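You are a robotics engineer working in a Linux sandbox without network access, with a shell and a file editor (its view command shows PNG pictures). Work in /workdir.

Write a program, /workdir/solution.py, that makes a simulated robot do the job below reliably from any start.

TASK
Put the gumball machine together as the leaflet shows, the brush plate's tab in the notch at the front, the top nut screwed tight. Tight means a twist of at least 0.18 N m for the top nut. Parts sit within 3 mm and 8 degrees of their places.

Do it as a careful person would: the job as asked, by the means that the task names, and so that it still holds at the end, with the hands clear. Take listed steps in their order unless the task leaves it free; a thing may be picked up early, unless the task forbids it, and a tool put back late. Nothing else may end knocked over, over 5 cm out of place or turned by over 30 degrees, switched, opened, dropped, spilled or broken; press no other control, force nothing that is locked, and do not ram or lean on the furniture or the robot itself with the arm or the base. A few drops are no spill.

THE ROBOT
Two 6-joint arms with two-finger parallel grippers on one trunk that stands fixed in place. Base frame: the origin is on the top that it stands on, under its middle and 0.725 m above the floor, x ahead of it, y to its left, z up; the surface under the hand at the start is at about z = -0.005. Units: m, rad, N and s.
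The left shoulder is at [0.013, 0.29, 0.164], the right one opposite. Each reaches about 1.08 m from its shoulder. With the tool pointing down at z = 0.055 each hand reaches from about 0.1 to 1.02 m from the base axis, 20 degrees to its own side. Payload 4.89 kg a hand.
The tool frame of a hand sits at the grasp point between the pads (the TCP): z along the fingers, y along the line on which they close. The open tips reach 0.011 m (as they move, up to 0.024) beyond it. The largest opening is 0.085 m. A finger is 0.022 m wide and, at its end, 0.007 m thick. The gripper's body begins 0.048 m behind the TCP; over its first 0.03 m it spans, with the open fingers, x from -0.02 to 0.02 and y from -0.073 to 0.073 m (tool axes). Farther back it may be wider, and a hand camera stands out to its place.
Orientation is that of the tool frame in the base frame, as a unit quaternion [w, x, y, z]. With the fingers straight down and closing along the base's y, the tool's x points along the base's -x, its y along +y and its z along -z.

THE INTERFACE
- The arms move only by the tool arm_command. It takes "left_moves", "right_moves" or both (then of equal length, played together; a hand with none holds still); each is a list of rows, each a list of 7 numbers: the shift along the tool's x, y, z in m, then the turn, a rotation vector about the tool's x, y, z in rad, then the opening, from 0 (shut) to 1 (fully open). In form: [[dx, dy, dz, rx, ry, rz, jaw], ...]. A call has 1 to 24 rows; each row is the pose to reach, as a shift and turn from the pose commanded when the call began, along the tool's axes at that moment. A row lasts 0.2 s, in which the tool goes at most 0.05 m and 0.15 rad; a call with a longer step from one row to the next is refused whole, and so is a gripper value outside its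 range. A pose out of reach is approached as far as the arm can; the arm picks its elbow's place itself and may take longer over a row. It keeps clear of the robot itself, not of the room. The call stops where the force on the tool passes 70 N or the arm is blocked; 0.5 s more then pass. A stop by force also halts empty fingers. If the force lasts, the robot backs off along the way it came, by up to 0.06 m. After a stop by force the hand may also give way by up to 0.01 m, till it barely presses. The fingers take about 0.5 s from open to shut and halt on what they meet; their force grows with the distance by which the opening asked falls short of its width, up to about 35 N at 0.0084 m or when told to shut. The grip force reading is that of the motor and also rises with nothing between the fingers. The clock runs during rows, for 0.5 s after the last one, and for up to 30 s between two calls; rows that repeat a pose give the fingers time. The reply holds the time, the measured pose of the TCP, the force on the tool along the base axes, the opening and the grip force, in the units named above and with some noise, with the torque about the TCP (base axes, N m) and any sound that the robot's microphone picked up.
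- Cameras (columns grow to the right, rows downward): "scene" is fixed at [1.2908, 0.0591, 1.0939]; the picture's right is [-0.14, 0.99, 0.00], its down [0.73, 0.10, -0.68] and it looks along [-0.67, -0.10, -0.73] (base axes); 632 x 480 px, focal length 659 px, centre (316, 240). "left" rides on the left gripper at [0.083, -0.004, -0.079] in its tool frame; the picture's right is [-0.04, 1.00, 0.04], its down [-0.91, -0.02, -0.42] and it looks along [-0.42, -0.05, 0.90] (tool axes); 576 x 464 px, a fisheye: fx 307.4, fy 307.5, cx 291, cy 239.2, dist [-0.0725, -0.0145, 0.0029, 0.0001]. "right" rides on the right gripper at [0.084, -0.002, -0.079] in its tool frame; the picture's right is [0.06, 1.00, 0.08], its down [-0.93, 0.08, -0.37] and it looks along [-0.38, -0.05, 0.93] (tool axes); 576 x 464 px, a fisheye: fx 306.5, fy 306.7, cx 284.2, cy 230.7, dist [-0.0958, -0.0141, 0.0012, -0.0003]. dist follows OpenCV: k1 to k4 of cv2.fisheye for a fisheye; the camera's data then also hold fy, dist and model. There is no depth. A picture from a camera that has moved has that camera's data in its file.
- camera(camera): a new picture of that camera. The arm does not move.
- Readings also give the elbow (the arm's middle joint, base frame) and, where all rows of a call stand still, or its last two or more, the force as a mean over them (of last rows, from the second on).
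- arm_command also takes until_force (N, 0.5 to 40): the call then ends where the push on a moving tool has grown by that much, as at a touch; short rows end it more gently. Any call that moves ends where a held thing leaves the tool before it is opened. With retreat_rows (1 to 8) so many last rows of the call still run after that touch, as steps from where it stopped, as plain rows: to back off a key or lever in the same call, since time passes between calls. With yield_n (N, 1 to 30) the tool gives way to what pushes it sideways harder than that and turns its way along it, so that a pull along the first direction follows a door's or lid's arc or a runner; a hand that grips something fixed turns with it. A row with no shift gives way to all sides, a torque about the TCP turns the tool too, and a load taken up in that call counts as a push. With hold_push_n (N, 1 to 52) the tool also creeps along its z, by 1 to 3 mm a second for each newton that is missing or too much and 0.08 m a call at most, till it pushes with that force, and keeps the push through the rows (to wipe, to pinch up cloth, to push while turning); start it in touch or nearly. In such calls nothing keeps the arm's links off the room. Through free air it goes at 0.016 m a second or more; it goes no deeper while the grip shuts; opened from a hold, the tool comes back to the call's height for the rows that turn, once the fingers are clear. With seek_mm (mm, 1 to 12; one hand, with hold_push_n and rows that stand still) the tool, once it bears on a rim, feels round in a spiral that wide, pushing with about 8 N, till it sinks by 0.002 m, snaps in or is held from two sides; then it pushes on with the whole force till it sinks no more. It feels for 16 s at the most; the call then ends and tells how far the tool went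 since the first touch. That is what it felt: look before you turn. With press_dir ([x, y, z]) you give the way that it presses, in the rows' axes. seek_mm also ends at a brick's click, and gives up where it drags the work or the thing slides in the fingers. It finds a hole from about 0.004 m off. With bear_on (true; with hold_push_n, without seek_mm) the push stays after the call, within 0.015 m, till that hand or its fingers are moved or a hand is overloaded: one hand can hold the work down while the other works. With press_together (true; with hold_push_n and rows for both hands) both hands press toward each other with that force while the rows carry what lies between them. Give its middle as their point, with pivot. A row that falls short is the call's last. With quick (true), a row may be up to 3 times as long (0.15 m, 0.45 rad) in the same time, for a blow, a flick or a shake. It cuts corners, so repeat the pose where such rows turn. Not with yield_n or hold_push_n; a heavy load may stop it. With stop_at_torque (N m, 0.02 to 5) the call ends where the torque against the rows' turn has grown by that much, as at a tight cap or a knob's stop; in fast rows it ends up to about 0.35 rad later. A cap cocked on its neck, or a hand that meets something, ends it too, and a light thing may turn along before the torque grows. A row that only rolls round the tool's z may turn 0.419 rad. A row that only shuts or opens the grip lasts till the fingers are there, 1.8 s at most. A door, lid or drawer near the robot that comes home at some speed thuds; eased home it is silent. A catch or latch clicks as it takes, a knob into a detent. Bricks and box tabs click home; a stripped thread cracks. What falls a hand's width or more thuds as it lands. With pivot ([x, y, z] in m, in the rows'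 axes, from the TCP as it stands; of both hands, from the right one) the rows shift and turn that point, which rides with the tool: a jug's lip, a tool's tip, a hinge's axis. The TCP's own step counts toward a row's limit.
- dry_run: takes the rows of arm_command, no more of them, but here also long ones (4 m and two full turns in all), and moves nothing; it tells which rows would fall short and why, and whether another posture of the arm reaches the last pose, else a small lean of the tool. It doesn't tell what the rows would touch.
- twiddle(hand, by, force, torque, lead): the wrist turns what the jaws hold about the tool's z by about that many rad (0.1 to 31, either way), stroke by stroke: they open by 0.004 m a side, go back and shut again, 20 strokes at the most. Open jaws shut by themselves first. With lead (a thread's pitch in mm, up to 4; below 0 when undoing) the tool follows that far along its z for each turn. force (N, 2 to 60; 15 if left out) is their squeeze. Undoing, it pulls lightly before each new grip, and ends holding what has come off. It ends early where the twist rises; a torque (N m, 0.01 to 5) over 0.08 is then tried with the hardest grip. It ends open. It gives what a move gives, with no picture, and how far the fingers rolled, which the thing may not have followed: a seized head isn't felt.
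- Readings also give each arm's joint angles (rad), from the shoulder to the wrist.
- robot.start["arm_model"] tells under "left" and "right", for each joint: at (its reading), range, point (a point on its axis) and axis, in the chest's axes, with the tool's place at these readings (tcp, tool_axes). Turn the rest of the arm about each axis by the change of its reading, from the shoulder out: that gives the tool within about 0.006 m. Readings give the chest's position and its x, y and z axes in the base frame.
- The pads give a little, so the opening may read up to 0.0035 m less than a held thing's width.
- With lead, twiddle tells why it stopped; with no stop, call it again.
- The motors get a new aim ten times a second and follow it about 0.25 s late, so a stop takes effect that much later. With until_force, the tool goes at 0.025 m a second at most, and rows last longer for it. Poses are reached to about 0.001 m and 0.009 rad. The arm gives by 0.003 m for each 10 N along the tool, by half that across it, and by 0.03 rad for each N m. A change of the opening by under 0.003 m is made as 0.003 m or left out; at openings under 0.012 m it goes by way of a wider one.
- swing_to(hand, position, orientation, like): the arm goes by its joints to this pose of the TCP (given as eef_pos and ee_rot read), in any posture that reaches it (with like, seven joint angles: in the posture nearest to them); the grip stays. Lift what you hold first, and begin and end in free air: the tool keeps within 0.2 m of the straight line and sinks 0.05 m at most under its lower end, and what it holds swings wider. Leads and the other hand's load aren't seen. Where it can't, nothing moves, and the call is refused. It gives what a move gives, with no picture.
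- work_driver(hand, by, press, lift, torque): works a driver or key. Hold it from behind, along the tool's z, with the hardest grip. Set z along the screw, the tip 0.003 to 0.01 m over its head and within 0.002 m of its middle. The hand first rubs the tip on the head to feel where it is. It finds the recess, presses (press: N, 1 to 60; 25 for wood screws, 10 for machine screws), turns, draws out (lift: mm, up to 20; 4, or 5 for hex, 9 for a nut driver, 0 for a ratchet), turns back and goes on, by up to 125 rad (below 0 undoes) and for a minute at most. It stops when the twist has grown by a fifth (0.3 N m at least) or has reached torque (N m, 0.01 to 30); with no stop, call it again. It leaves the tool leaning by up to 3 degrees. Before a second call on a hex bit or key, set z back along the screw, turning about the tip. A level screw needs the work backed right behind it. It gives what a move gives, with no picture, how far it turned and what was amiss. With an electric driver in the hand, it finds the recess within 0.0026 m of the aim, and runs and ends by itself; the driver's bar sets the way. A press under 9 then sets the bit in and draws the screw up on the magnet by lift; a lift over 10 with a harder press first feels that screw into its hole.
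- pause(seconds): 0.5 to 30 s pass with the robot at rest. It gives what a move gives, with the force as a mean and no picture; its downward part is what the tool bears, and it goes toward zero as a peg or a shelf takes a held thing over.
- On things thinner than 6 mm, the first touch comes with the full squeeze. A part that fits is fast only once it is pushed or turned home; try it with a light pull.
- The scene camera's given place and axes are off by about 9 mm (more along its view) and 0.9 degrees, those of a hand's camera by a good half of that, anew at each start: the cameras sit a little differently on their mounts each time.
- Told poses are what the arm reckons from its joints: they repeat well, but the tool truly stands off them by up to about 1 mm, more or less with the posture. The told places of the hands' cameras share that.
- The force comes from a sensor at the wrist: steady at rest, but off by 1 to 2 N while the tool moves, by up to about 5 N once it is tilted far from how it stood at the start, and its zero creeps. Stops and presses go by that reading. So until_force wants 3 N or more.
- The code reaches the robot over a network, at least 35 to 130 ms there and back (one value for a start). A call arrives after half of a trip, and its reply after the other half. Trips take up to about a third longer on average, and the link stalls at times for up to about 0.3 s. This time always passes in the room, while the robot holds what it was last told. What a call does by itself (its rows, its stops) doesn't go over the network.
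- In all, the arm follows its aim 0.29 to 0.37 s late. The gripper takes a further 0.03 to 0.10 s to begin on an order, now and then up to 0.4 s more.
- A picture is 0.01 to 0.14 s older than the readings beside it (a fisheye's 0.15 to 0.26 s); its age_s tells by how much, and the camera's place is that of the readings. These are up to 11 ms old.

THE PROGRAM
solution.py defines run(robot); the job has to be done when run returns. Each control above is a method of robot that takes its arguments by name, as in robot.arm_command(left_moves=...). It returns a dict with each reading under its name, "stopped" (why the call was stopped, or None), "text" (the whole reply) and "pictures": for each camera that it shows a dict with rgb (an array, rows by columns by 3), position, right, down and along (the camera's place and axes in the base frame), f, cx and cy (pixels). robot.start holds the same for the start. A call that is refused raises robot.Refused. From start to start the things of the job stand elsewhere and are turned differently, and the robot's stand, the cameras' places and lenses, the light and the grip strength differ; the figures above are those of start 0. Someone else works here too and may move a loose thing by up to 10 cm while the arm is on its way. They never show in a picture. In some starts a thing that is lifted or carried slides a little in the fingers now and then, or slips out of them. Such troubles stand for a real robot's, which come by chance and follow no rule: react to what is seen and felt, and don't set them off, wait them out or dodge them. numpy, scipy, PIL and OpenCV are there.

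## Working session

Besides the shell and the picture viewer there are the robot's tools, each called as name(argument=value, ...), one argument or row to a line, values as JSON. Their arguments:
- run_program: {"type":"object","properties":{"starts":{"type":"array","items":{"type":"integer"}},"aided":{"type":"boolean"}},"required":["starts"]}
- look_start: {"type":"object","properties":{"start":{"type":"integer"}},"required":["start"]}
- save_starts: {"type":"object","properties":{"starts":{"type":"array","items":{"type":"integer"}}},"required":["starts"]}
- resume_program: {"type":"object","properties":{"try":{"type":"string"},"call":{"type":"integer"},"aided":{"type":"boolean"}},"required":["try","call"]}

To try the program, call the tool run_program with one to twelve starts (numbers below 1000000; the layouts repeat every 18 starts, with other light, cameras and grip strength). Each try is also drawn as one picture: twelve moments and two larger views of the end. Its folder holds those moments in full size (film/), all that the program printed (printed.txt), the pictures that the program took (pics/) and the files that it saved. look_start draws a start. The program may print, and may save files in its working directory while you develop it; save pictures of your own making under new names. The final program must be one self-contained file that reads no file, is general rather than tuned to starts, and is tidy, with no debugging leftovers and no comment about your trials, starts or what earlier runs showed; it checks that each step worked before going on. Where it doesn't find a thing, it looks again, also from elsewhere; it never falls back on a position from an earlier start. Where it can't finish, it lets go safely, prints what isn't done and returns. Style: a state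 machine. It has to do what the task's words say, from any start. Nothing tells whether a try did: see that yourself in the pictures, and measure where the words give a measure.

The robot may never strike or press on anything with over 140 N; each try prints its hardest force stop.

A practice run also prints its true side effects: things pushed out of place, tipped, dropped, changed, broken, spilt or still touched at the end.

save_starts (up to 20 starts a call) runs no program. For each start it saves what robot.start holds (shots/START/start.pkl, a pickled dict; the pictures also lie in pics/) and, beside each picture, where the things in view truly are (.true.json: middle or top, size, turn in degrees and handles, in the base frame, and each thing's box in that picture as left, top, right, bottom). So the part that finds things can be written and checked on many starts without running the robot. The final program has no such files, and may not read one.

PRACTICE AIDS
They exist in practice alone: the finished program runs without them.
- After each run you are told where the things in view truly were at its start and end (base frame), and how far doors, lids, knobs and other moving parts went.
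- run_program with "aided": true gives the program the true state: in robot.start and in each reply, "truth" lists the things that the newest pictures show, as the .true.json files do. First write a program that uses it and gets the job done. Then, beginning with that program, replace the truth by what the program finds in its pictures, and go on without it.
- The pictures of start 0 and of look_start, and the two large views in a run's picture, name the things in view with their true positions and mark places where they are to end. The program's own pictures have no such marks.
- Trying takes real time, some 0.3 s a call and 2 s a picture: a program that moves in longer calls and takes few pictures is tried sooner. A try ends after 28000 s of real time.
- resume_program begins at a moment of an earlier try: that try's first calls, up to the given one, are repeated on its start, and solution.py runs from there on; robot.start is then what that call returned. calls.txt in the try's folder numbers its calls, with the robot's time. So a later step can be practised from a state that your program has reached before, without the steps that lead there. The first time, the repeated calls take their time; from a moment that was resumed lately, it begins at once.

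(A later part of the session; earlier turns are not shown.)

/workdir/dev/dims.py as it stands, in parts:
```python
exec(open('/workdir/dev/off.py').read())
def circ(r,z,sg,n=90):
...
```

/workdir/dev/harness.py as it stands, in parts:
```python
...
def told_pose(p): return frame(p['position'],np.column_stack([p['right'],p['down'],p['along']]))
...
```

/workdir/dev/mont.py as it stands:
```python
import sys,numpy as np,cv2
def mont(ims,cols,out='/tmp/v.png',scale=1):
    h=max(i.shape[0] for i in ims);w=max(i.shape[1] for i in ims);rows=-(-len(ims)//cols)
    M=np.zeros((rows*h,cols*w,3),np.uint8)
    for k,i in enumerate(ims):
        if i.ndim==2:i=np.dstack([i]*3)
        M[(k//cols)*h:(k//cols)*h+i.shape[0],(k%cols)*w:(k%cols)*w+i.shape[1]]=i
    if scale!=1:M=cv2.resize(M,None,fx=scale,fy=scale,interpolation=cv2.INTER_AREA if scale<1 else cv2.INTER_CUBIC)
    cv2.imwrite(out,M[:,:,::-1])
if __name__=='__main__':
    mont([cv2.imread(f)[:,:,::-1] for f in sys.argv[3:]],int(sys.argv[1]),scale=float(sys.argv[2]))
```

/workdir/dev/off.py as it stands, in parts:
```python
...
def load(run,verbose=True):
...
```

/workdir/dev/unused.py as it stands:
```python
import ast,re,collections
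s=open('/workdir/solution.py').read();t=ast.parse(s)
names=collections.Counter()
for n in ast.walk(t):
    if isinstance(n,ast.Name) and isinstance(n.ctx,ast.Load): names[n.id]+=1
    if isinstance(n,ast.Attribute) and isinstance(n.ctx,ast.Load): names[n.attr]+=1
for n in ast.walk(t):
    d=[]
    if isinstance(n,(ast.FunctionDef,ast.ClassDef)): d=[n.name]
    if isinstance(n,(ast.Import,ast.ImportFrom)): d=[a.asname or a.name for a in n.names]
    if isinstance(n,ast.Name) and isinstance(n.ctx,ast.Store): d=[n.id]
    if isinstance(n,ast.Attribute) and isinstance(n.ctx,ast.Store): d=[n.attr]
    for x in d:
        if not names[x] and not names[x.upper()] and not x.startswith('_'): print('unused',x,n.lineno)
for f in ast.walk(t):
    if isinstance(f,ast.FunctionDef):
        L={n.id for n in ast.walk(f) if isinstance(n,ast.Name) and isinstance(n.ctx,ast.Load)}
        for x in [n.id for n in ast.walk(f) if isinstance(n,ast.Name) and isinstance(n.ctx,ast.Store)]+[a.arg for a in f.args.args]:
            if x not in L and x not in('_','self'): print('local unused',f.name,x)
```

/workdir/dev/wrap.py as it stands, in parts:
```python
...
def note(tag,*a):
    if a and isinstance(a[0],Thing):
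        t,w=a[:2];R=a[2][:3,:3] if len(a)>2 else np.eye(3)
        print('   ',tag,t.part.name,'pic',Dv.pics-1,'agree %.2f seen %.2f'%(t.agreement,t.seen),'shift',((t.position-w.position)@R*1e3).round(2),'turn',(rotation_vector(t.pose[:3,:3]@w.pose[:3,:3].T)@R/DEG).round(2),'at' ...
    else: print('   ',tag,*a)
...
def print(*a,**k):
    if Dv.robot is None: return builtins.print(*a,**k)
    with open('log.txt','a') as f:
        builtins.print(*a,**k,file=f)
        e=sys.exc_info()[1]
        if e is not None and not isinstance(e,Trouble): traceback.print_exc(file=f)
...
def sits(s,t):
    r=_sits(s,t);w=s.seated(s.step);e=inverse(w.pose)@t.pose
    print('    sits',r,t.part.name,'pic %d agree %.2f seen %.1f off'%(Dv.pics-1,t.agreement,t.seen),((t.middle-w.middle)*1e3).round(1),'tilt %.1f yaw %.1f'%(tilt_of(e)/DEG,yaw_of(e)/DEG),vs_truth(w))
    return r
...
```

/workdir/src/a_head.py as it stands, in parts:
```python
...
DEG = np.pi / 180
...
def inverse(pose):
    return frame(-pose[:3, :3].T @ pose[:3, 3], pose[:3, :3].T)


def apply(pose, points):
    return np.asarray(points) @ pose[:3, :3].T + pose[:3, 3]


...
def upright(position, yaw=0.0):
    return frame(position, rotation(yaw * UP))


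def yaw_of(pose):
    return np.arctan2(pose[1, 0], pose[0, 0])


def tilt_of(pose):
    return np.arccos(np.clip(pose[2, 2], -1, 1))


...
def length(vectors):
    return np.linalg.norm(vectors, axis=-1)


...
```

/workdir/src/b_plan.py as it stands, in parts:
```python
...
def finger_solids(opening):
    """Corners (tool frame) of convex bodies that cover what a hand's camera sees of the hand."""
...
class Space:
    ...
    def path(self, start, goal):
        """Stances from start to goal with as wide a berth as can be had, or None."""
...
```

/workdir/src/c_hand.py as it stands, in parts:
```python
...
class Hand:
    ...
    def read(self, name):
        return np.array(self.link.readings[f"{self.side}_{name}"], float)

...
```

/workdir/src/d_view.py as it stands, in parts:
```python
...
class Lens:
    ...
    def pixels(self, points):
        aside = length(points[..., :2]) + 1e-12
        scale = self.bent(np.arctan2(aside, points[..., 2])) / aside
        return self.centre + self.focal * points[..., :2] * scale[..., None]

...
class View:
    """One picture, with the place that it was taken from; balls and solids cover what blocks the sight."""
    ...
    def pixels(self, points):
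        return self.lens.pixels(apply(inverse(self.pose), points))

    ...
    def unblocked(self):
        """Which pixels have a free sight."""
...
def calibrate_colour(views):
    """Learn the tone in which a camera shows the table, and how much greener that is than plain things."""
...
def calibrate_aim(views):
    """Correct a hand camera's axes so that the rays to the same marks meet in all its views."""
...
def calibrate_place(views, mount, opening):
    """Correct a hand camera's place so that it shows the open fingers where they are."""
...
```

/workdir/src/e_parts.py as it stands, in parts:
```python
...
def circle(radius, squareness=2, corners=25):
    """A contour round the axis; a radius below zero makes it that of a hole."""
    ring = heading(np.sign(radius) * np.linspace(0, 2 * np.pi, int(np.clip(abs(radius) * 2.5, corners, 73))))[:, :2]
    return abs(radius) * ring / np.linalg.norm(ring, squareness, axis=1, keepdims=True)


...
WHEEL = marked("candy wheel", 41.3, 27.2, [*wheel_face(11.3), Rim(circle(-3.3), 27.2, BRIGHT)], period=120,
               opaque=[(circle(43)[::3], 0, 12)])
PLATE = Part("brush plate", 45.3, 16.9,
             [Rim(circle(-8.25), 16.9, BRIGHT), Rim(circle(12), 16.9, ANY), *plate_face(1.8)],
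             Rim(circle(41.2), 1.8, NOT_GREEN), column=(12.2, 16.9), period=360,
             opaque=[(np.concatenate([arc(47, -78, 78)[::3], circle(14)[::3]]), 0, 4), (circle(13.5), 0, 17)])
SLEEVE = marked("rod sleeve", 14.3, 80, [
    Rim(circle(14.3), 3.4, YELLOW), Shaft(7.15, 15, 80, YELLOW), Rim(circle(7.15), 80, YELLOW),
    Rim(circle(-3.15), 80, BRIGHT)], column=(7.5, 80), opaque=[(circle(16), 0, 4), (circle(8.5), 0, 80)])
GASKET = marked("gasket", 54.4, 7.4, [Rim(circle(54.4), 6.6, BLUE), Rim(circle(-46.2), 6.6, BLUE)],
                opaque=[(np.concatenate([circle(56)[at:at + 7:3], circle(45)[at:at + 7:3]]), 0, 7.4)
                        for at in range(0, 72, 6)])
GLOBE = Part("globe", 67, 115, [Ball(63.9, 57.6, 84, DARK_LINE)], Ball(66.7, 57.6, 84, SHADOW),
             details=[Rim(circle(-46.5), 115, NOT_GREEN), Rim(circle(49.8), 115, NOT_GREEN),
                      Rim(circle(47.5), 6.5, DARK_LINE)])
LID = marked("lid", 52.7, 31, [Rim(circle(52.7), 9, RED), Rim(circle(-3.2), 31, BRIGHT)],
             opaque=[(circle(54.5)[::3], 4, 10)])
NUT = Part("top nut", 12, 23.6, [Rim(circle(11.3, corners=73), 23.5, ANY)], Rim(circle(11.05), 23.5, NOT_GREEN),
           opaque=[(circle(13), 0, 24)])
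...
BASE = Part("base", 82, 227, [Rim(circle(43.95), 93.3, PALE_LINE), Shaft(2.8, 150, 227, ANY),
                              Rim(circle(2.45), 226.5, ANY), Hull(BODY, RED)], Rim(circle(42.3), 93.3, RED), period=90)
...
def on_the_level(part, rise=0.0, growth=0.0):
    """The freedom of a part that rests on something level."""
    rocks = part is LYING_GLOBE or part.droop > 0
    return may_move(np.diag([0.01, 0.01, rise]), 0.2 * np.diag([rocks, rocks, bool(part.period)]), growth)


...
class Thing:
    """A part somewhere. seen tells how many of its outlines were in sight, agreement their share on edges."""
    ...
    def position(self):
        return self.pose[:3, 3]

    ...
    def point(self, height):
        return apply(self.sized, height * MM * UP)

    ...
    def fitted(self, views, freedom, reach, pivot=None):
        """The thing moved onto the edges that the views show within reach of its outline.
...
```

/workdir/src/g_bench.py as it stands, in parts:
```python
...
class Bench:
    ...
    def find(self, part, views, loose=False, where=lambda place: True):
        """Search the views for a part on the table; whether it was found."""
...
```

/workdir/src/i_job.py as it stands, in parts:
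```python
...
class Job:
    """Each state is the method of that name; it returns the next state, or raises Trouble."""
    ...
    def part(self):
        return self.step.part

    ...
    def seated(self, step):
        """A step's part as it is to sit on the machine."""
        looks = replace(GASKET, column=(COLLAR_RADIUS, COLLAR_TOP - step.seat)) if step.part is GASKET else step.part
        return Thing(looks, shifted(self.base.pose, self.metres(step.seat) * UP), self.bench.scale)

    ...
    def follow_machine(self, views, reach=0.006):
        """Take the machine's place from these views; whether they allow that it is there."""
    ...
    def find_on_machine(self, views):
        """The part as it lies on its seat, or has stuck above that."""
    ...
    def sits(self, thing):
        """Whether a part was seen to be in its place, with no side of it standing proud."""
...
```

```bash
cd /workdir && cat src/*.py > solution.py && python dev/unused.py; awk 'length>120' solution.py; grep -E "truth|Dv\.|pickle|open\(" solution.py; python -c "import solution"; cp solution.py bak/solution_116.py; rm -rf bak/src_116; cp -r src bak/src_116; diff bak/solution_113.py solution.py | grep -c '^[<>]'; wc -l solution.py
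```

```text
local unused edges eye
63
2606 solution.py
```

run_program(
  starts=[825,826,827,828,829,830,831,832,833,834,835,836],
)

```text
start 825: the program ran to its end; ended at 1035 s after 377 calls; force stops 0; side effects: none; picture: runs/116_start825/film.png
truly, at the start (base frame, m): candy wheel middle [0.435, 0.321, 0.011], turned -13.0 degrees; brush plate middle [0.187, 0.288, 0.005], turned -14.0 degrees; rod sleeve middle [0.295, 0.557, 0.04], turned 67.0 degrees; gasket middle [0.397, 0.773, 0.0], turned -30.0 degrees; globe middle [0.282, 0.103, 0.059], turned -64.0 degrees; gumball machine lid middle [0.451, 0.548, 0.013], turned 163.0 degrees; top nut middle [0.424, 0.236, 0.009], turned 136.0 degrees; thumb nut middle [0.417, -0.15, 0.009], turned -151.0 degrees; thumb nut middle [0.398, -0.195, 0.009], turned -155.0 degrees; scrap tray middle [0.279, -0.144, 0.008], turned -100.0 degrees; thumb nut middle [0.398, -0.267, 0.009], turned 141.0 degrees
truly, at the end (base frame, m): candy wheel middle [0.314, 0.413, 0.089], turned 126.0 degrees; brush plate middle [0.298, 0.42, 0.096], turned -115.0 degrees; rod sleeve middle [0.313, 0.414, 0.149], turned 37.0 degrees; gasket middle [0.312, 0.413, 0.078], turned -52.0 degrees; globe middle [0.312, 0.413, 0.146], turned -4.0 degrees; gumball machine lid middle [0.313, 0.414, 0.219], turned 155.0 degrees; top nut middle [0.313, 0.413, 0.249], turned 79.0 degrees; gumball machine base middle [0.307, 0.416, 0.121], turned -115.0 degrees; scrap tray middle [0.279, -0.144, 0.008], turned -100.0 degrees; leaflet middle [0.652, 0.539, 0.134], turned -101.0 degrees
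the top nut is not where it was
the gumball machine is put together

start 826: the program ran to its end; ended at 861 s after 361 calls; force stops 0; side effects: none; picture: runs/116_start826/film.png
truly, at the start (base frame, m): candy wheel middle [0.376, -0.098, 0.009], turned -7.0 degrees; brush plate middle [0.398, 0.164, 0.004], turned 96.0 degrees; rod sleeve middle [0.367, -0.206, 0.035], turned 161.0 degrees; gasket middle [0.037, -0.227, 0.0], turned -45.0 degrees; globe middle [0.446, 0.365, 0.052], turned 10.0 degrees; gumball machine lid middle [0.136, -0.067, 0.011], turned -130.0 degrees; top nut middle [0.294, 0.284, 0.008], turned -19.0 degrees; scrap tray middle [0.608, 0.502, 0.009], turned 51.0 degrees; thumb nut middle [0.492, 0.564, 0.009], turned -38.0 degrees; gumball machine base middle [0.275, 0.063, 0.108], turned 24.0 degrees; thumb nut middle [0.533, 0.607, 0.009], turned -83.0 degrees
truly, at the end (base frame, m): candy wheel middle [0.273, 0.067, 0.079], turned 24.0 degrees; brush plate middle [0.279, 0.054, 0.085], turned 23.0 degrees; rod sleeve middle [0.273, 0.068, 0.132], turned -157.0 degrees; gasket middle [0.273, 0.069, 0.069], turned -81.0 degrees; globe middle [0.273, 0.067, 0.129], turned 1.0 degrees; gumball machine lid middle [0.272, 0.068, 0.194], turned -116.0 degrees; top nut middle [0.273, 0.068, 0.221], turned -45.0 degrees; gumball machine base middle [0.275, 0.063, 0.108], turned 24.0 degrees
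the gumball machine is put together

start 827: the program ran to its end; ended at 886 s after 378 calls; force stops 0; side effects: none; picture: runs/116_start827/film.png
truly, at the start (base frame, m): candy wheel middle [0.595, -0.124, 0.01], turned 39.0 degrees; brush plate middle [0.726, -0.482, 0.005], turned 22.0 degrees; rod sleeve middle [0.789, -0.344, 0.037], turned -48.0 degrees; gasket middle [0.581, -0.643, 0.0], turned 141.0 degrees; globe middle [0.738, 0.021, 0.055], turned 100.0 degrees; gumball machine lid middle [0.563, -0.411, 0.012], turned -4.0 degrees; top nut middle [0.47, -0.192, 0.008], turned 87.0 degrees; leaflet middle [0.3, -0.435, 0.121], turned 93.0 degrees; gumball machine base middle [0.616, -0.273, 0.112], turned 140.0 degrees; thumb nut middle [0.509, 0.271, 0.01], turned -10.0 degrees; thumb nut middle [0.507, 0.326, 0.01], turned -59.0 degrees
truly, at the end (base frame, m): candy wheel middle [0.612, -0.278, 0.082], turned 20.0 degrees; brush plate middle [0.623, -0.267, 0.088], turned 141.0 degrees; rod sleeve middle [0.612, -0.278, 0.138], turned 5.0 degrees; gasket middle [0.612, -0.278, 0.072], turned 177.0 degrees; globe middle [0.612, -0.279, 0.134], turned 78.0 degrees; gumball machine lid middle [0.613, -0.278, 0.201], turned 10.0 degrees; top nut middle [0.612, -0.278, 0.229], turned 95.0 degrees; leaflet middle [0.3, -0.435, 0.121], turned 93.0 degrees; gumball machine base middle [0.616, -0.273, 0.112], turned 140.0 degrees
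the brush plate is not where it was
the gumball machine is put together

start 828: the program ran to its end; ended at 894 s after 381 calls; force stops 0; side effects: none; picture: runs/116_start828/film.png
truly, at the start (base frame, m): candy wheel middle [0.52, -0.192, 0.009], turned 179.0 degrees; brush plate middle [0.373, 0.004, 0.003], turned 74.0 degrees; rod sleeve middle [0.24, -0.238, 0.036], turned -81.0 degrees; gasket middle [0.639, -0.306, -0.001], turned -49.0 degrees; globe middle [0.166, 0.175, 0.053], turned -151.0 degrees; gumball machine lid middle [0.489, -0.347, 0.011], turned -23.0 degrees; top nut middle [0.21, -0.124, 0.007], turned 105.0 degrees; leaflet middle [0.356, -0.508, 0.123], turned 146.0 degrees; gumball machine base middle [0.324, -0.137, 0.111], turned -175.0 degrees
truly, at the end (base frame, m): candy wheel middle [0.325, -0.144, 0.081], turned -176.0 degrees; brush plate middle [0.323, -0.128, 0.087], turned -174.0 degrees; rod sleeve middle [0.325, -0.144, 0.136], turned -64.0 degrees; gasket middle [0.325, -0.144, 0.071], turned -18.0 degrees; globe middle [0.326, -0.145, 0.133], turned 173.0 degrees; gumball machine lid middle [0.325, -0.144, 0.201], turned 7.0 degrees; top nut middle [0.325, -0.144, 0.228], turned -44.0 degrees
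the gumball machine is put together

start 829: the program ran to its end; ended at 1113 s after 373 calls; force stops 0; side effects: none; picture: runs/116_start829/film.png
truly, at the start (base frame, m): candy wheel middle [0.226, -0.279, 0.009], turned 146.0 degrees; brush plate middle [0.273, -0.051, 0.004], turned 157.0 degrees; rod sleeve middle [0.496, -0.221, 0.037], turned 144.0 degrees; gasket middle [0.762, -0.349, -0.001], turned 98.0 degrees; globe middle [0.175, 0.133, 0.056], turned 65.0 degrees; gumball machine lid middle [0.462, -0.427, 0.011], turned 150.0 degrees; top nut middle [0.147, -0.052, 0.007], turned 162.0 degrees; leaflet middle [0.338, -0.6, 0.118], turned 130.0 degrees; gumball machine base middle [0.345, -0.166, 0.116], turned 121.0 degrees
truly, at the end (base frame, m): candy wheel middle [0.339, -0.169, 0.085], turned 122.0 degrees; brush plate middle [0.354, -0.162, 0.098], turned 113.0 degrees; rod sleeve middle [0.496, -0.221, 0.037], turned 144.0 degrees; gasket middle [0.762, -0.349, -0.001], turned 98.0 degrees; globe middle [0.175, 0.133, 0.056], turned 65.0 degrees; gumball machine lid middle [0.462, -0.427, 0.011], turned 150.0 degrees; top nut middle [0.147, -0.052, 0.007], turned 162.0 degrees; gumball machine base middle [0.344, -0.166, 0.116], turned 121.0 degrees
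LOWER: the candy wheel does not go down to its seat
INSPECT: the brush plate does not show in its place
SEEK: not found: brush plate
SEEK: not found: brush plate
SEEK: not found: brush plate
SEEK: not found: brush plate
not fitted: brush plate, rod sleeve, gasket, globe, lid, top nut

start 830: the program ran to its end; ended at 988 s after 449 calls; force stops 0; side effects: none; picture: runs/116_start830/film.png
truly, at the start (base frame, m): candy wheel middle [0.556, -0.26, 0.014], turned 133.0 degrees; brush plate middle [0.311, -0.02, 0.008], turned -138.0 degrees; rod sleeve middle [0.516, -0.037, 0.043], turned -104.0 degrees; gasket middle [0.782, -0.4, 0.003], turned 8.0 degrees; globe middle [0.165, 0.069, 0.062], turned -151.0 degrees; gumball machine lid middle [0.503, -0.401, 0.016], turned 33.0 degrees; top nut middle [0.267, -0.283, 0.012], turned -42.0 degrees; leaflet middle [0.361, -0.572, 0.131], turned 146.0 degrees; gumball machine base middle [0.381, -0.187, 0.124], turned 163.0 degrees
truly, at the end (base frame, m): candy wheel middle [0.38, -0.194, 0.092], turned 163.0 degrees; brush plate middle [0.384, -0.179, 0.098], turned 162.0 degrees; rod sleeve middle [0.38, -0.194, 0.152], turned -119.0 degrees; gasket middle [0.381, -0.194, 0.081], turned 23.0 degrees; globe middle [0.38, -0.194, 0.148], turned 164.0 degrees; gumball machine lid middle [0.38, -0.194, 0.221], turned 65.0 degrees; top nut middle [0.38, -0.194, 0.251], turned -21.0 degrees; leaflet middle [-0.391, 0.045, 0.131], turned 139.0 degrees; thumb nut middle [-0.123, 0.045, 0.013], turned 24.0 degrees
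LOWER: the candy wheel does not go down to its seat
the gumball machine is put together

start 831: the program ran to its end; ended at 939 s after 388 calls; force stops 0; side effects: none; picture: runs/116_start831/film.png
truly, at the start (base frame, m): candy wheel middle [0.448, -0.024, 0.009], turned 105.0 degrees; brush plate middle [0.268, -0.093, 0.004], turned 116.0 degrees; rod sleeve middle [0.361, -0.319, 0.036], turned 82.0 degrees; gasket middle [0.667, -0.366, -0.001], turned -10.0 degrees; globe middle [0.151, 0.087, 0.054], turned 31.0 degrees; gumball machine lid middle [0.563, -0.269, 0.011], turned 130.0 degrees; top nut middle [0.141, -0.203, 0.007], turned -49.0 degrees; leaflet middle [0.329, -0.608, 0.121], turned 141.0 degrees; gumball machine base middle [0.366, -0.188, 0.112], turned 162.0 degrees
truly, at the end (base frame, m): candy wheel middle [0.365, -0.195, 0.082], turned 49.0 degrees; brush plate middle [0.37, -0.179, 0.088], turned 161.0 degrees; rod sleeve middle [0.364, -0.195, 0.138], turned 113.0 degrees; gasket middle [0.365, -0.194, 0.072], turned 12.0 degrees; globe middle [0.364, -0.196, 0.135], turned -25.0 degrees; gumball machine lid middle [0.364, -0.195, 0.203], turned 135.0 degrees; top nut middle [0.364, -0.195, 0.232], turned -95.0 degrees
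APPROACH: no free way for the left arm
the gumball machine is put together

start 832: the program ran to its end; ended at 1048 s after 493 calls; force stops 0; side effects: none; picture: runs/116_start832/film.png
truly, at the start (base frame, m): candy wheel middle [0.716, -0.394, 0.008], turned -66.0 degrees; brush plate middle [0.785, -0.167, 0.003], turned -48.0 degrees; rod sleeve middle [0.495, -0.259, 0.036], turned -133.0 degrees; gasket middle [0.699, -0.649, -0.002], turned 154.0 degrees; globe middle [0.542, 0.045, 0.054], turned -3.0 degrees; gumball machine lid middle [0.555, -0.48, 0.01], turned -31.0 degrees; top nut middle [0.689, -0.059, 0.006], turned 88.0 degrees; gumball machine base middle [0.63, -0.251, 0.113], turned 41.0 degrees; thumb nut middle [0.503, 0.286, 0.007], turned -40.0 degrees; scrap tray middle [0.707, 0.275, 0.007], turned 116.0 degrees
truly, at the end (base frame, m): candy wheel middle [0.627, -0.247, 0.083], turned -75.0 degrees; brush plate middle [0.638, -0.26, 0.089], turned 41.0 degrees; rod sleeve middle [0.627, -0.247, 0.14], turned -142.0 degrees; gasket middle [0.627, -0.247, 0.072], turned -175.0 degrees; globe middle [0.627, -0.246, 0.136], turned -32.0 degrees; gumball machine lid middle [0.627, -0.247, 0.206], turned 31.0 degrees; top nut middle [0.626, -0.247, 0.235], turned -19.0 degrees; leaflet middle [0.271, -0.487, 0.124], turned 79.0 degrees; gumball machine base middle [0.63, -0.251, 0.113], turned 41.0 degrees
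GRASP: the rod sleeve has slid in the fingers
the top nut is not where it was
the gumball machine is put together

start 833: the program ran to its end; ended at 993 s after 416 calls; force stops 0; side effects: none; picture: runs/116_start833/film.png
truly, at the start (base frame, m): candy wheel middle [0.668, -0.478, 0.012], turned 141.0 degrees; brush plate middle [0.293, -0.071, 0.007], turned 40.0 degrees; rod sleeve middle [0.536, 0.017, 0.038], turned 91.0 degrees; gasket middle [0.685, -0.123, 0.002], turned -39.0 degrees; globe middle [0.151, 0.11, 0.056], turned 91.0 degrees; gumball machine lid middle [0.537, -0.339, 0.014], turned 11.0 degrees; top nut middle [0.251, -0.171, 0.01], turned 138.0 degrees; leaflet middle [0.376, -0.553, 0.137], turned 146.0 degrees; gumball machine base middle [0.393, -0.158, 0.111], turned 164.0 degrees
truly, at the end (base frame, m): candy wheel middle [0.392, -0.164, 0.082], turned 167.0 degrees; brush plate middle [0.397, -0.15, 0.088], turned 164.0 degrees; rod sleeve middle [0.393, -0.163, 0.136], turned 76.0 degrees; gasket middle [0.393, -0.164, 0.072], turned -39.0 degrees; globe middle [0.392, -0.164, 0.133], turned 25.0 degrees; gumball machine lid middle [0.392, -0.164, 0.198], turned 37.0 degrees; top nut middle [0.392, -0.163, 0.225], turned 18.0 degrees; gumball machine base middle [0.394, -0.158, 0.111], turned 164.0 degrees
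INSPECT: the left arm fell short
CARRY: the globe slipped out of the fingers
the gumball machine is put together

start 834: the program ran to its end; ended at 947 s after 351 calls; force stops 0; side effects: none; picture: runs/116_start834/film.png
truly, at the start (base frame, m): candy wheel middle [0.766, -0.24, 0.008], turned 168.0 degrees; brush plate middle [0.643, 0.028, 0.003], turned -16.0 degrees; rod sleeve middle [0.777, -0.092, 0.034], turned 170.0 degrees; gasket middle [0.573, -0.559, -0.002], turned 88.0 degrees; globe middle [0.666, 0.158, 0.052], turned -12.0 degrees; gumball machine lid middle [0.606, -0.377, 0.01], turned 14.0 degrees; top nut middle [0.443, -0.095, 0.006], turned 174.0 degrees; gumball machine base middle [0.623, -0.177, 0.108], turned 103.0 degrees; leaflet middle [0.291, -0.401, 0.123], turned 91.0 degrees; thumb nut middle [0.512, 0.372, 0.008], turned -56.0 degrees
truly, at the end (base frame, m): candy wheel middle [0.617, -0.179, 0.078], turned -137.0 degrees; brush plate middle [0.632, -0.175, 0.085], turned 104.0 degrees; rod sleeve middle [0.618, -0.178, 0.133], turned 163.0 degrees; gasket middle [0.618, -0.179, 0.069], turned 107.0 degrees; globe middle [0.617, -0.179, 0.13], turned -35.0 degrees; gumball machine lid middle [0.618, -0.179, 0.196], turned 81.0 degrees; top nut middle [0.617, -0.178, 0.223], turned -146.0 degrees; leaflet middle [0.291, -0.401, 0.123], turned 91.0 degrees
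the gumball machine is put together

start 835: the program ran to its end; ended at 865 s after 367 calls; force stops 0; side effects: none; picture: runs/116_start835/film.png
truly, at the start (base frame, m): candy wheel middle [0.471, 0.114, 0.008], turned -160.0 degrees; brush plate middle [0.107, 0.06, 0.003], turned -89.0 degrees; rod sleeve middle [0.38, -0.009, 0.034], turned -150.0 degrees; gasket middle [-0.02, -0.168, -0.002], turned -37.0 degrees; globe middle [0.569, 0.221, 0.051], turned -57.0 degrees; gumball machine lid middle [0.207, 0.298, 0.01], turned 108.0 degrees; top nut middle [0.388, 0.221, 0.006], turned -72.0 degrees; thumb nut middle [0.528, 0.587, 0.008], turned -75.0 degrees; thumb nut middle [0.573, 0.626, 0.008], turned -80.0 degrees; scrap tray middle [0.639, 0.536, 0.007], turned 38.0 degrees; thumb nut middle [0.631, 0.674, 0.008], turned -95.0 degrees; leaflet middle [0.547, 0.857, 0.123], turned 45.0 degrees; clamp plate middle [0.703, 0.758, 0.002], turned 104.0 degrees
truly, at the end (base frame, m): candy wheel middle [0.268, 0.092, 0.078], turned -138.0 degrees; brush plate middle [0.283, 0.095, 0.084], turned 100.0 degrees; rod sleeve middle [0.269, 0.092, 0.132], turned -134.0 degrees; gasket middle [0.269, 0.093, 0.068], turned -51.0 degrees; globe middle [0.269, 0.093, 0.128], turned -50.0 degrees; gumball machine lid middle [0.268, 0.092, 0.194], turned 91.0 degrees; top nut middle [0.269, 0.093, 0.221], turned 172.0 degrees
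the gumball machine is put together

start 836: the program ran to its end; ended at 854 s after 342 calls; force stops 0; side effects: none; picture: runs/116_start836/film.png
truly, at the start (base frame, m): candy wheel middle [0.16, 0.651, 0.004], turned -121.0 degrees; brush plate middle [0.198, 0.315, -0.001], turned -176.0 degrees; rod sleeve middle [0.257, 0.852, 0.031], turned -130.0 degrees; gasket middle [0.159, 0.846, -0.006], turned -106.0 degrees; globe middle [0.158, 0.148, 0.049], turned -172.0 degrees; gumball machine lid middle [0.34, 0.686, 0.006], turned 154.0 degrees; top nut middle [0.342, 0.241, 0.002], turned 68.0 degrees; leaflet middle [0.568, 0.791, 0.122], turned -104.0 degrees; thumb nut middle [0.404, -0.049, 0.004], turned 157.0 degrees; thumb nut middle [0.415, -0.099, 0.004], turned -180.0 degrees; scrap tray middle [0.241, -0.058, 0.004], turned -83.0 degrees; thumb nut middle [0.406, -0.164, 0.004], turned 179.0 degrees
truly, at the end (base frame, m): candy wheel middle [0.264, 0.475, 0.077], turned -112.0 degrees; brush plate middle [0.25, 0.481, 0.083], turned -112.0 degrees; rod sleeve middle [0.264, 0.475, 0.133], turned 177.0 degrees; gasket middle [0.265, 0.475, 0.067], turned -105.0 degrees; globe middle [0.263, 0.474, 0.129], turned -81.0 degrees; gumball machine lid middle [0.264, 0.475, 0.198], turned 139.0 degrees; top nut middle [0.264, 0.474, 0.226], turned -55.0 degrees; gumball machine base middle [0.258, 0.477, 0.107], turned -112.0 degrees
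the gumball machine is put together
```

```bash
cd /workdir; ls runs/116_start829/pics/*.png | sed 's/.*\///; s/.png//' | tr '\n' ' ' | cut -c1-1100; echo; sed -n 125,200p runs/116_start829/calls.txt | awk '{printf "%s:%s%s ", $1,$2,substr($4,1,1)}'; echo; cat dev/t_fp.py; grep -n "^PLATE" -A8 src/e_parts.py
```

```text
000_left 000_right 000_scene 005_left 008_left 010_left 013_left 015_left 020_right 022_right 025_right 027_right 030_right 035_left 038_left 040_left 046_right 049_right 051_right 055_right 057_right 064_right 067_right 071_right 073_right 076_right 150_right 152_right 154_right 155_right 158_right 160_right 172_right 174_right 176_right 180_right 182_right 184_right 186_right 188_right 194_right 197_right 200_right 203_right 205_right 227_right 229_right 231_right 233_right 238_left 241_left 244_left 246_left 248_left 251_left 253_left 256_left 258_left 260_left 263_left 265_left 268_left 271_left 273_left 275_left 278_left 280_left 283_left 286_left 288_left 291_left 295_left 297_left 303_right 306_right 308_right 311_right 314_right 316_right 319_left 322_right 324_left 328_right 330_left 332_left 334_right 337_right 340_right 342_left 344_right 346_right 351_left 353_right 355_left 357_left 359_right 362_right 364_right 366_left 369_right 371_left 375_right 378_right 380_right 383_right 386_right 390_left 392_left 394_left 397_left 400_right 403_right 405_left 407_right 409_righ

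125:222.7a 126:222.8c 127:225.6a 128:225.7c 129:228.8a 130:228.8c 131:229.0c 132:231.6a 133:231.7c 134:233.8a 135:233.9c 136:235.5a 137:240.4a 138:245.3a 139:250.2a 140:253.7a 141:254.6a 142:255.9a 143:258.6a 144:260.0a 145:260.1c 146:262.3a 147:262.4c 148:265.1a 149:265.1c 150:268.2a 151:272.8a 152:272.8c 153:275.0a 154:275.1c 155:277.6a 156:277.7c 157:282.6a 158:282.7c 159:284.9a 160:284.9c 161:286.7a 162:287.6a 163:290.4a 164:291.7a 165:291.8c 166:292.9a 167:294.2a 168:294.3c 169:298.3a 170:301.6a 171:301.7c 172:303.3a 173:303.4c 174:305.5a 175:305.6c 176:307.2a 177:312.0a 178:316.9a 179:321.8a 180:323.9a 181:325.0a 182:326.2a 183:327.3a 184:328.5a 185:329.6a 186:330.8a 187:332.1a 188:333.3a 189:334.6a 190:335.9a 191:336.8a 192:338.0a 193:340.7a 194:342.2a 195:342.3c 196:344.5a 197:344.6c 198:347.2a 199:347.3c 200:350.1a 
import sys;A=sys.argv[1:];sys.argv=['x']
exec(open('/workdir/dev/pics.py').read())
Thing.fitted=_fit;Job.sits=_sits
R=[os.path.basename(os.path.dirname(f)) for f in sorted(glob.glob('/workdir/runs/*/pic060.pkl'))][::-1][:26][int(A[0])::2]
j=state('103_start791',472);b=j.bench;out=[]
for run in R:
    G={}
    for i in range(len(glob.glob(f'/workdir/runs/{run}/pic[0-9]*.pkl'))):
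        try: p=undump(f'/workdir/runs/{run}/pic{i:03d}.pkl')
        except Exception as e: break
        if p['state']=='INSPECT': G[len(p['built'])]=G.get(len(p['built']),[])[-2:]+[p]
    for n,P in G.items():
        p=P[-1];b.things,b.scale,b.table=p['things'],p['scale'],p['table']
        for k,present in ((n,1),(n+1,0)):
            if k>6 or (present and k<6): continue
            b.built=list(PARTS[:k])
            for V in itertools.combinations([q['view'] for q in P],2):
                t=j.find_on_machine(list(V));o=(t.middle-j.seated(j.step).middle)*1e3
                out.append((k,present,t.agreement,min(t.judged([v]).agreement for v in V),length(o[:2]),o[2],j.sits(t)))
np.save('/tmp/fp%s.npy'%A[0],np.array(out,float))
190:PLATE = Part("brush plate", 45.3, 16.9,
191-             [Rim(circle(-8.25), 16.9, BRIGHT), Rim(circle(12), 16.9, ANY), *plate_face(1.8)],
192-             Rim(circle(41.2), 1.8, NOT_GREEN), column=(12.2, 16.9), period=360,
193-             opaque=[(np.concatenate([arc(47, -78, 78)[::3], circle(14)[::3]]), 0, 4), (circle(13.5), 0, 17)])
194-SLEEVE = marked("rod sleeve", 14.3, 80, [
195-    Rim(circle(14.3), 3.4, YELLOW), Shaft(7.15, 15, 80, YELLOW), Rim(circle(7.15), 80, YELLOW),
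196-    Rim(circle(-3.15), 80, BRIGHT)], column=(7.5, 80), opaque=[(circle(16), 0, 4), (circle(8.5), 0, 80)])
197-GASKET = marked("gasket", 54.4, 7.4, [Rim(circle(54.4), 6.6, BLUE), Rim(circle(-46.2), 6.6, BLUE)],
198-                opaque=[(np.concatenate([circle(56)[at:at + 7:3], circle(45)[at:at + 7:3]]), 0, 7.4)
```

```bash
cd /workdir && python - <<'EOF'
import cv2,glob,numpy as np,os
F=sorted(glob.glob('runs/116_start829/pics/*.png'))[3:]
C=[l.split()[0] for l in open('runs/116_start829/calls.txt') if 'camera' in l]
print(len(F),len(C),[(c,os.path.basename(f)[:5]) for c,f in zip(C,F) if 165<int(c)<215])
M=dict(zip(C,F))
I=[cv2.imread(M[c]) for c in C if 174<int(c)][:6]
cv2.imwrite('/tmp/v.png',np.vstack([np.hstack(I[:3]),np.hstack(I[3:])]))
EOF
```

```text
117 117 [('168', '197_r'), ('171', '200_r'), ('173', '203_r'), ('175', '205_r'), ('195', '227_r'), ('197', '229_r'), ('199', '231_r'), ('201', '233_r'), ('205', '238_l'), ('208', '241_l'), ('210', '244_l'), ('212', '246_l'), ('214', '248_l')]
```

View /tmp/v.png

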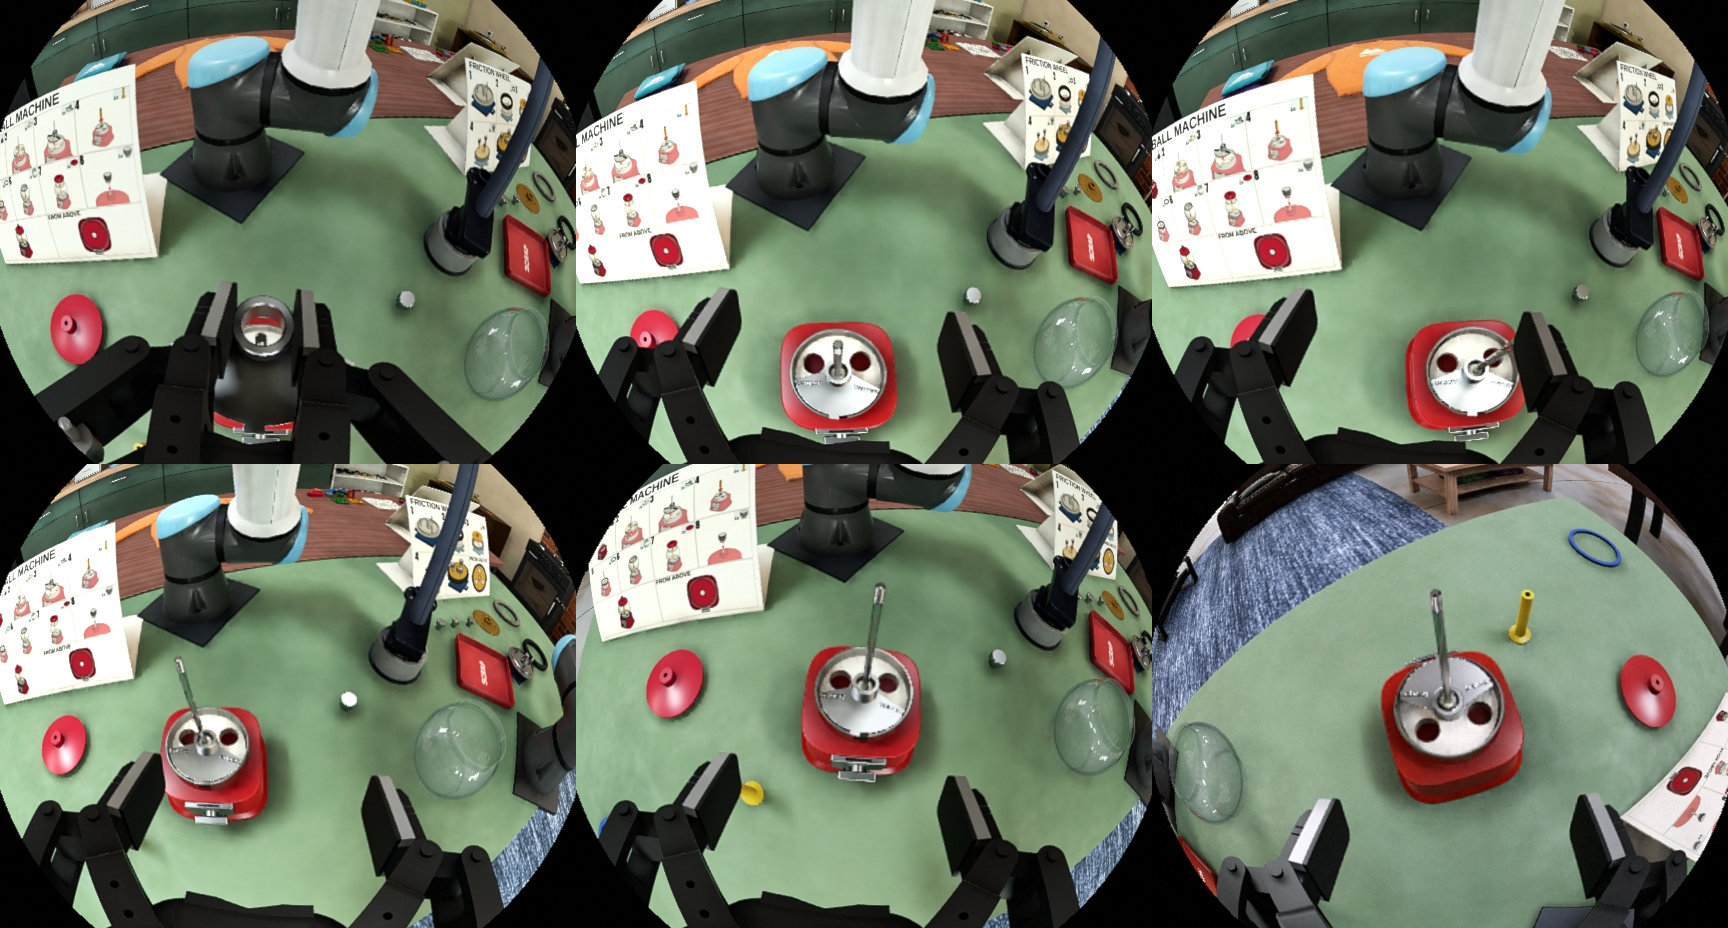

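save_starts(
  starts=[829],
)

```text
shots/829: start.pkl, pics/000_scene.true.json, pics/000_right.true.json, pics/000_left.true.json
```

```bash
cd /workdir && cat dev/off.py | head -30; cat runs/116_start829/pics/233_right.json | head -c 700; echo; grep -n "class Lens" -A22 src/d_view.py; grep -n "class View" -A22 src/d_view.py; grep -n "def told_pose" -A5 src/*.py
```

```text
import pickle,sys,glob,time,os;sys.path.insert(0,'/workdir/dev')
from mont import *
for f in sorted(glob.glob('/workdir/src/*.py')): exec(compile(open(f).read(),f,'exec'))
np.set_printoptions(precision=4,suppress=True,linewidth=170)
def toolpose(p,h=None):
    r=p['readings'];h=h or p['cam'];return frame(r[h+'_eef_pos'],Rotation.from_quat(np.roll(r[h+'_ee_rot'],-1)).as_matrix())
def load(run,verbose=True):
    D=pickle.load(open(glob.glob(f'/workdir/runs/{run}*/log.pkl')[0],'rb'))
    D['lens']={c:Lens(p) for c,p in D['start']['pictures'].items() if c!='scene'}
    D['V']=[View(p,D['lens'][p['cam']]) if p['cam']!='scene' else None for p in D['log']]
    for cam in('left','right'):
        I=[i for i,p in enumerate(D['log']) if p['cam']==cam and p['tag'] in('start','around')];V=[D['V'][i] for i in I]
        for v in V: v.clear[cv2.blur(v.rgb.max(2),(5,5))<35]=0
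        n=calibrate_aim(V);m=calibrate_place(V,inverse(toolpose(D['log'][I[0]]))@V[0].told,D['log'][I[1]]['readings'][cam+'_width'])
        c=V[0].lens.correction
        if verbose: print(cam,n,m,c[:3,3]*1e3,rotation_vector(c[:3,:3])/DEG)
    return D
from cam0 import plane
def side(D,i,c,ur,vr,res,g=5,gam=.8):
    v=D['V'][i];c=np.array(c,float);a=azimuth(v.eye-c)
    print(i,'elev %.0f dist %.3f'%(np.degrees(np.arcsin(unit(v.eye-c)[2])),length(v.eye-c)))
    return plane(D['log'][i],c,heading(a+np.pi/2),UP,ur,vr,res,gam,g,v.pixels)
def top(D,i,c,a,r,res,g=5,gam=.8):
    return plane(D['log'][i],c,heading(np.array(a)),heading(np.array(a+np.pi/2)),(-r,r),(-r,r),res,gam,g,D['V'][i].pixels)
def crop(v,c,r,K):
    u=v.pixels(np.array(c));return cv2.resize(cv2.getRectSubPix(v.rgb,(2*r,2*r),tuple(map(float,np.rint(u)+.5))),None,fx=K,fy=K,interpolation=cv2.INTER_CUBIC)
def cached(run):
    """load with calibration cached"""
    d=glob.glob(f'/workdir/runs/{run}*/log.pkl')[0];f=d.replace('log.pkl','cal.pkl')
    if not os.path.exists(f):
{"position": [0.4466, -0.1188, 0.355], "right": [-0.5654, 0.8218, 0.0701], "down": [0.7374, 0.5417, -0.4035], "along": [-0.3696, -0.1764, -0.9123], "f": 301.6, "cx": 288.5, "cy": 228.2, "fy": 301.8, "dist": [-0.0508, -0.0241, 0.0013, -0.0], "model": "fisheye", "age_s": 0.204}
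19:class Lens:
20-    """A hand camera's fisheye optics, the correction to the pose that is told for it, and its colours."""
21-
22-    def __init__(self, picture):
23-        self.focal = np.array([picture["f"], picture["fy"]])
24-        self.centre = np.array([picture["cx"], picture["cy"]])
25-        self.terms = np.append(picture["dist"][::-1], 1)
26-        self.correction = np.eye(4)
27-        self.table_tone = self.table_green = None
28-        height, width = picture["rgb"].shape[:2]
29-        self.all_rays = self.rays(np.stack(np.meshgrid(np.arange(width), np.arange(height)), -1))
30-
31-    def bent(self, angle):
32-        angle = np.minimum(angle, 1.4)
33-        return angle * np.polyval(self.terms, angle ** 2)
34-
35-    def pixels(self, points):
36-        aside = length(points[..., :2]) + 1e-12
37-        scale = self.bent(np.arctan2(aside, points[..., 2])) / aside
38-        return self.centre + self.focal * points[..., :2] * scale[..., None]
39-
40-    def rays(self, pixels):
41-        flat = (pixels - self.centre) / self.focal
47:class View:
48-    """One picture, with the place that it was taken from; balls and solids cover what blocks the sight."""
49-
50-    def __init__(self, picture, lens, balls=np.zeros((0, 4)), solids=()):
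51-        self.rgb, self.lens, self.told = np.ascontiguousarray(picture["rgb"], np.uint8), lens, told_pose(picture)
52-        self.smooth = cv2.GaussianBlur(self.rgb.astype(np.float32), (0, 0), 0.8)
53-        self.balls, self.solids = balls, list(solids)
54-        self.clear = self.unblocked()
55-
56-    @property
57-    def pose(self):
58-        return self.told @ self.lens.correction
59-
60-    @property
61-    def eye(self):
62-        return self.pose[:3, 3]
63-
64-    def pixels(self, points):
65-        return self.lens.pixels(apply(inverse(self.pose), points))
66-
67-    def rays(self, pixels):
68-        return self.lens.rays(np.asarray(pixels, float)) @ self.pose[:3, :3].T
69-
src/d_view.py:6:def told_pose(picture):
src/d_view.py-7-    axes = np.column_stack([picture["right"], picture["down"], picture["along"]])
src/d_view.py-8-    return frame(picture["position"], Rotation.from_matrix(axes).as_matrix())
src/d_view.py-9-
src/d_view.py-10-
src/d_view.py-11-def sample(image, pixels, method=cv2.INTER_LINEAR):
```

```bash
cd /workdir && cat > dev/t_829.py <<'EOF'
import sys;sys.argv=['x']
exec(open('/workdir/dev/off.py').read())
import json
class R: start=pickle.load(open('/workdir/shots/829/start.pkl','rb'));Refused=KeyError
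j=Job(R);b=j.bench;H={h.side:h for h in b.hands};V={};S={}
for f in sorted(glob.glob('/workdir/runs/116_start829/pics/*.png')):
    n,s=os.path.basename(f)[:-4].split('_')
    if s=='scene': continue
    p=json.load(open(f[:-3]+'json'));p['rgb']=cv2.imread(f)[:,:,::-1];h=H[s];tool=told_pose(p)@inverse(h.mount)
    V[int(n),s]=View(p,h.lens,solids=[apply(tool,c) for c in finger_solids(0.085)])
for s,h in H.items():
    own=[v for (n,t),v in V.items() if t==s and n<=30]
    calibrate_aim(own);calibrate_place(own,h.mount,0.085);calibrate_colour(own)
V={n:v for (n,s),v in V.items()}
for v in V.values(): v.clear=v.unblocked()
base=Thing(BASE,upright((0.339,-0.169,-0.005),31*DEG),1.065)
base=base.fitted([V[35],V[38],V[40]],on_the_level(BASE,0.001,0.005),0.006);print(base.position,base.scale,base.agreement,yaw_of(base.pose)/DEG)
b.things[BASE]=base;b.scale,b.table=base.scale,base.position[2];b.built=[WHEEL]
def rep(I):
    W=[V[i] for i in I];ok=j.follow_machine(W,0.012);t=j.find_on_machine(W);w=j.seated(j.step);e=inverse(w.pose)@t.pose
    print(I,ok,'agree %.2f'%t.agreement,((t.middle-w.middle)*1e3).round(1),'tilt %.1f yaw %.1f'%(tilt_of(e)/DEG,yaw_of(e)/DEG),j.sits(t),flush=True)
    return t
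if __name__=='__main__':
    N=[n for n in V if n>231 and length(V[n].pixels(base.point(90))-V[n].lens.centre)<12]
    print(N)
    rep([227,229,231])
    for I in zip(N,N[1:]):
        if I[1]-I[0]<7: rep(I)
EOF
time python dev/t_829.py
```

```text
[ 0.34   -0.1686 -0.0064] 1.0673450960354254 0.8538954617826237 31.155861179742907
[233, 238, 288, 291, 337, 340, 380, 383]
[227, 229, 231] True agree 0.77 [-0.3  0.3  4. ] tilt 9.5 yaw -8.2 False
(233, 238) True agree 0.76 [-0.2  0.6  5.7] tilt 10.1 yaw -7.9 False
(288, 291) True agree 0.70 [-0.4  0.1  6.7] tilt 8.1 yaw -8.0 False
(337, 340) True agree 0.87 [-0.4  0.3  4. ] tilt 9.6 yaw -8.2 False
(380, 383) True agree 0.73 [-0.4  0.5  4.2] tilt 10.4 yaw -7.9 False
real	0m6.887s
user	0m7.251s
sys	0m0.827s
```

```bash
cd /workdir && cat > /tmp/t.py <<'EOF'
__name__='x'
import sys,types;sys.modules['x']=sys.modules['__main__']
exec(open('/workdir/dev/t_829.py').read())
for p,xy in((SLEEVE,(.496,-.221)),(GASKET,(.762,-.349)),(GLOBE,(.175,.133)),(LID,(.462,-.427)),(NUT,(.147,-.052))): b.things[p]=Thing(p,upright((*xy,b.table)),b.scale)
b.handled={WHEEL,PLATE};P=[]
for I in((233,238),(288,291),(337,340),(380,383)):
    b.things.pop(PLATE,None);r=b.find(PLATE,[V[i] for i in I]);t=b.things.get(PLATE)
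    print(I,r,r and (t.middle,t.part.tip,t.agreement,t.seen))
    if r:
        for i in I: im=V[i].rgb.copy();cv2.circle(im,tuple(map(int,V[i].pixels(t.middle))),22,(255,0,255),2);P.append(im)
if P: mont(P[:4],2,scale=.9)
EOF
python /tmp/t.py; grep -n "^def search" -A48 src/f_find.py; grep -n "^def merit" -A14 src/f_find.py
```

```text
[ 0.34   -0.1686 -0.0064] 1.0673450960354254 0.8538954617826237 31.155861179742907
(233, 238) True (array([0.3053, 0.3389, 0.0071]), 158, np.float64(0.5268322695929205), np.float64(1.664179104477612))
(288, 291) False False
(337, 340) False False
(380, 383) False False
92:def search(views, part, scale, table, allowed, loose=False):
93-    """The part on the table, at a place that is allowed, or None. With loose, scale and table are guesses."""
94-    freedom = on_the_level(part, 0.005 * loose, 0.05 * loose)
95-    best, least, count = None, 0.45 if part is LYING_GLOBE else 0.5, 4 if part is LYING_GLOBE or part.droop else 10
96-    for place in itertools.islice(filter(allowed, likely_places(views, part, scale, table)), count):
97-        nearest = nearest_views(views, resting(part, place, 0, scale))
98-        if len(nearest) > 1 or (nearest and length(nearest[0].eye - place) < 0.45):
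99-            thing = first_guess(nearest[:3], part, place, scale).fitted(nearest, freedom, 0.005)
100-            if allowed(thing.middle) and merit(thing, nearest) > least:
101-                best, least = thing, merit(thing, nearest)
102-    return best
103-
104-
105-def hanging_gasket(views, place, scale):
106-    """The ring above the table near a place that lies best on what is blue; the best guesses breed new ones."""
107-    depths = [99 + cv2.distanceTransform(blue, cv2.DIST_L2, 3) - cv2.distanceTransform(1 - blue, cv2.DIST_L2, 3)
108-              for blue in (np.uint8(view.tones[..., 1] < -0.25) for view in views)]
109-    ring, random = at_height(circle(50.3)[3::3], 3.7) * scale * MM, np.random.default_rng(0)
110-    middle, span = np.append(place + 0.07 * UP, 0 * UP), np.array([0.12, 0.12, 0.065, 1.3, 1.3, 0])
111-    guesses = middle + span * random.uniform(-1, 1, (20000, 6))
112-    for spread in 0.75 ** np.arange(14):
113-        guesses = np.clip(guesses, middle - span, middle + span)
114-        rings = guesses[:, None, :3] + ring @ Rotation.from_rotvec(-guesses[:, 3:]).as_matrix()
115-        worth = sum(np.maximum(sample(depth, view.pixels(rings)), 96 - 40 * spread).mean(1)
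116-                    for view, depth in zip(views, depths))
117-        best = guesses[np.argsort(-worth)[:100]]
118-        guesses = np.repeat(best, 40, 0) + 0.12 * spread * span * random.normal(size=(4000, 6))
119-    return Thing(HANGING_GASKET, frame(best[0, :3], rotation(best[0, 3:])), scale).judged(views)
120-
121-
122-@dataclass
123-class Leaflet:
124-    """A sheet that leans over a foot sheet: x, y, the azimuth that it faces, and its width."""
125-    x: float
126-    y: float
127-    facing: float
128-    width: float
129-    table: float = -0.005
130-
131-    FRONT = np.array([0.229, 0, 0])                             # in widths; both sheets begin here
132-    SHEETS = np.array([(-0.364, 0, 0.632), (-0.458, 0, 0)])
133-
134-    def placed(self, points):
135-        return apply(upright((self.x, self.y, self.table), self.facing), self.width * np.array(points))
136-
137-    def corners(self, margin=0.0):
138-        """The corners of both sheets (2 x 4 x 3, in widths), grown by a margin."""
139-        grown = margin / self.width
140-        return np.array([[self.FRONT + far * sheet + (2 * far - 1) * grown * unit(sheet) + (0, side * (0.5 + grown), 0)
52:def merit(thing, views):
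53-    """How sure it is that the thing is there: its edges agree, and bare table lies round it."""
54-    place = thing.middle - thing.part.middle_height * thing.scale * MM * UP
55-
56-    def share(radius, height, mask=lambda view: view.table):
57-        return share_of(views, place + at_height(circle(radius), height) * thing.scale * MM, mask)
58-
59-    apart = 0.3 + 1.6 * share(thing.part.radius + 10, 0)
60-    if thing.part.name == NUT.name:         # so small an outline often finds edges by chance
61-        apart = share(30, 12) / 0.75 * (share(5, 22) < 0.6)
62-    coloured = thing.part.name != LID.name or share(35, 14, lambda view: view.red) > 0.4
63-    return coloured * thing.agreement * min(1, apart) * min(1, thing.seen + 0.3)
64-
65-
66-def nearest_views(views, thing):
```

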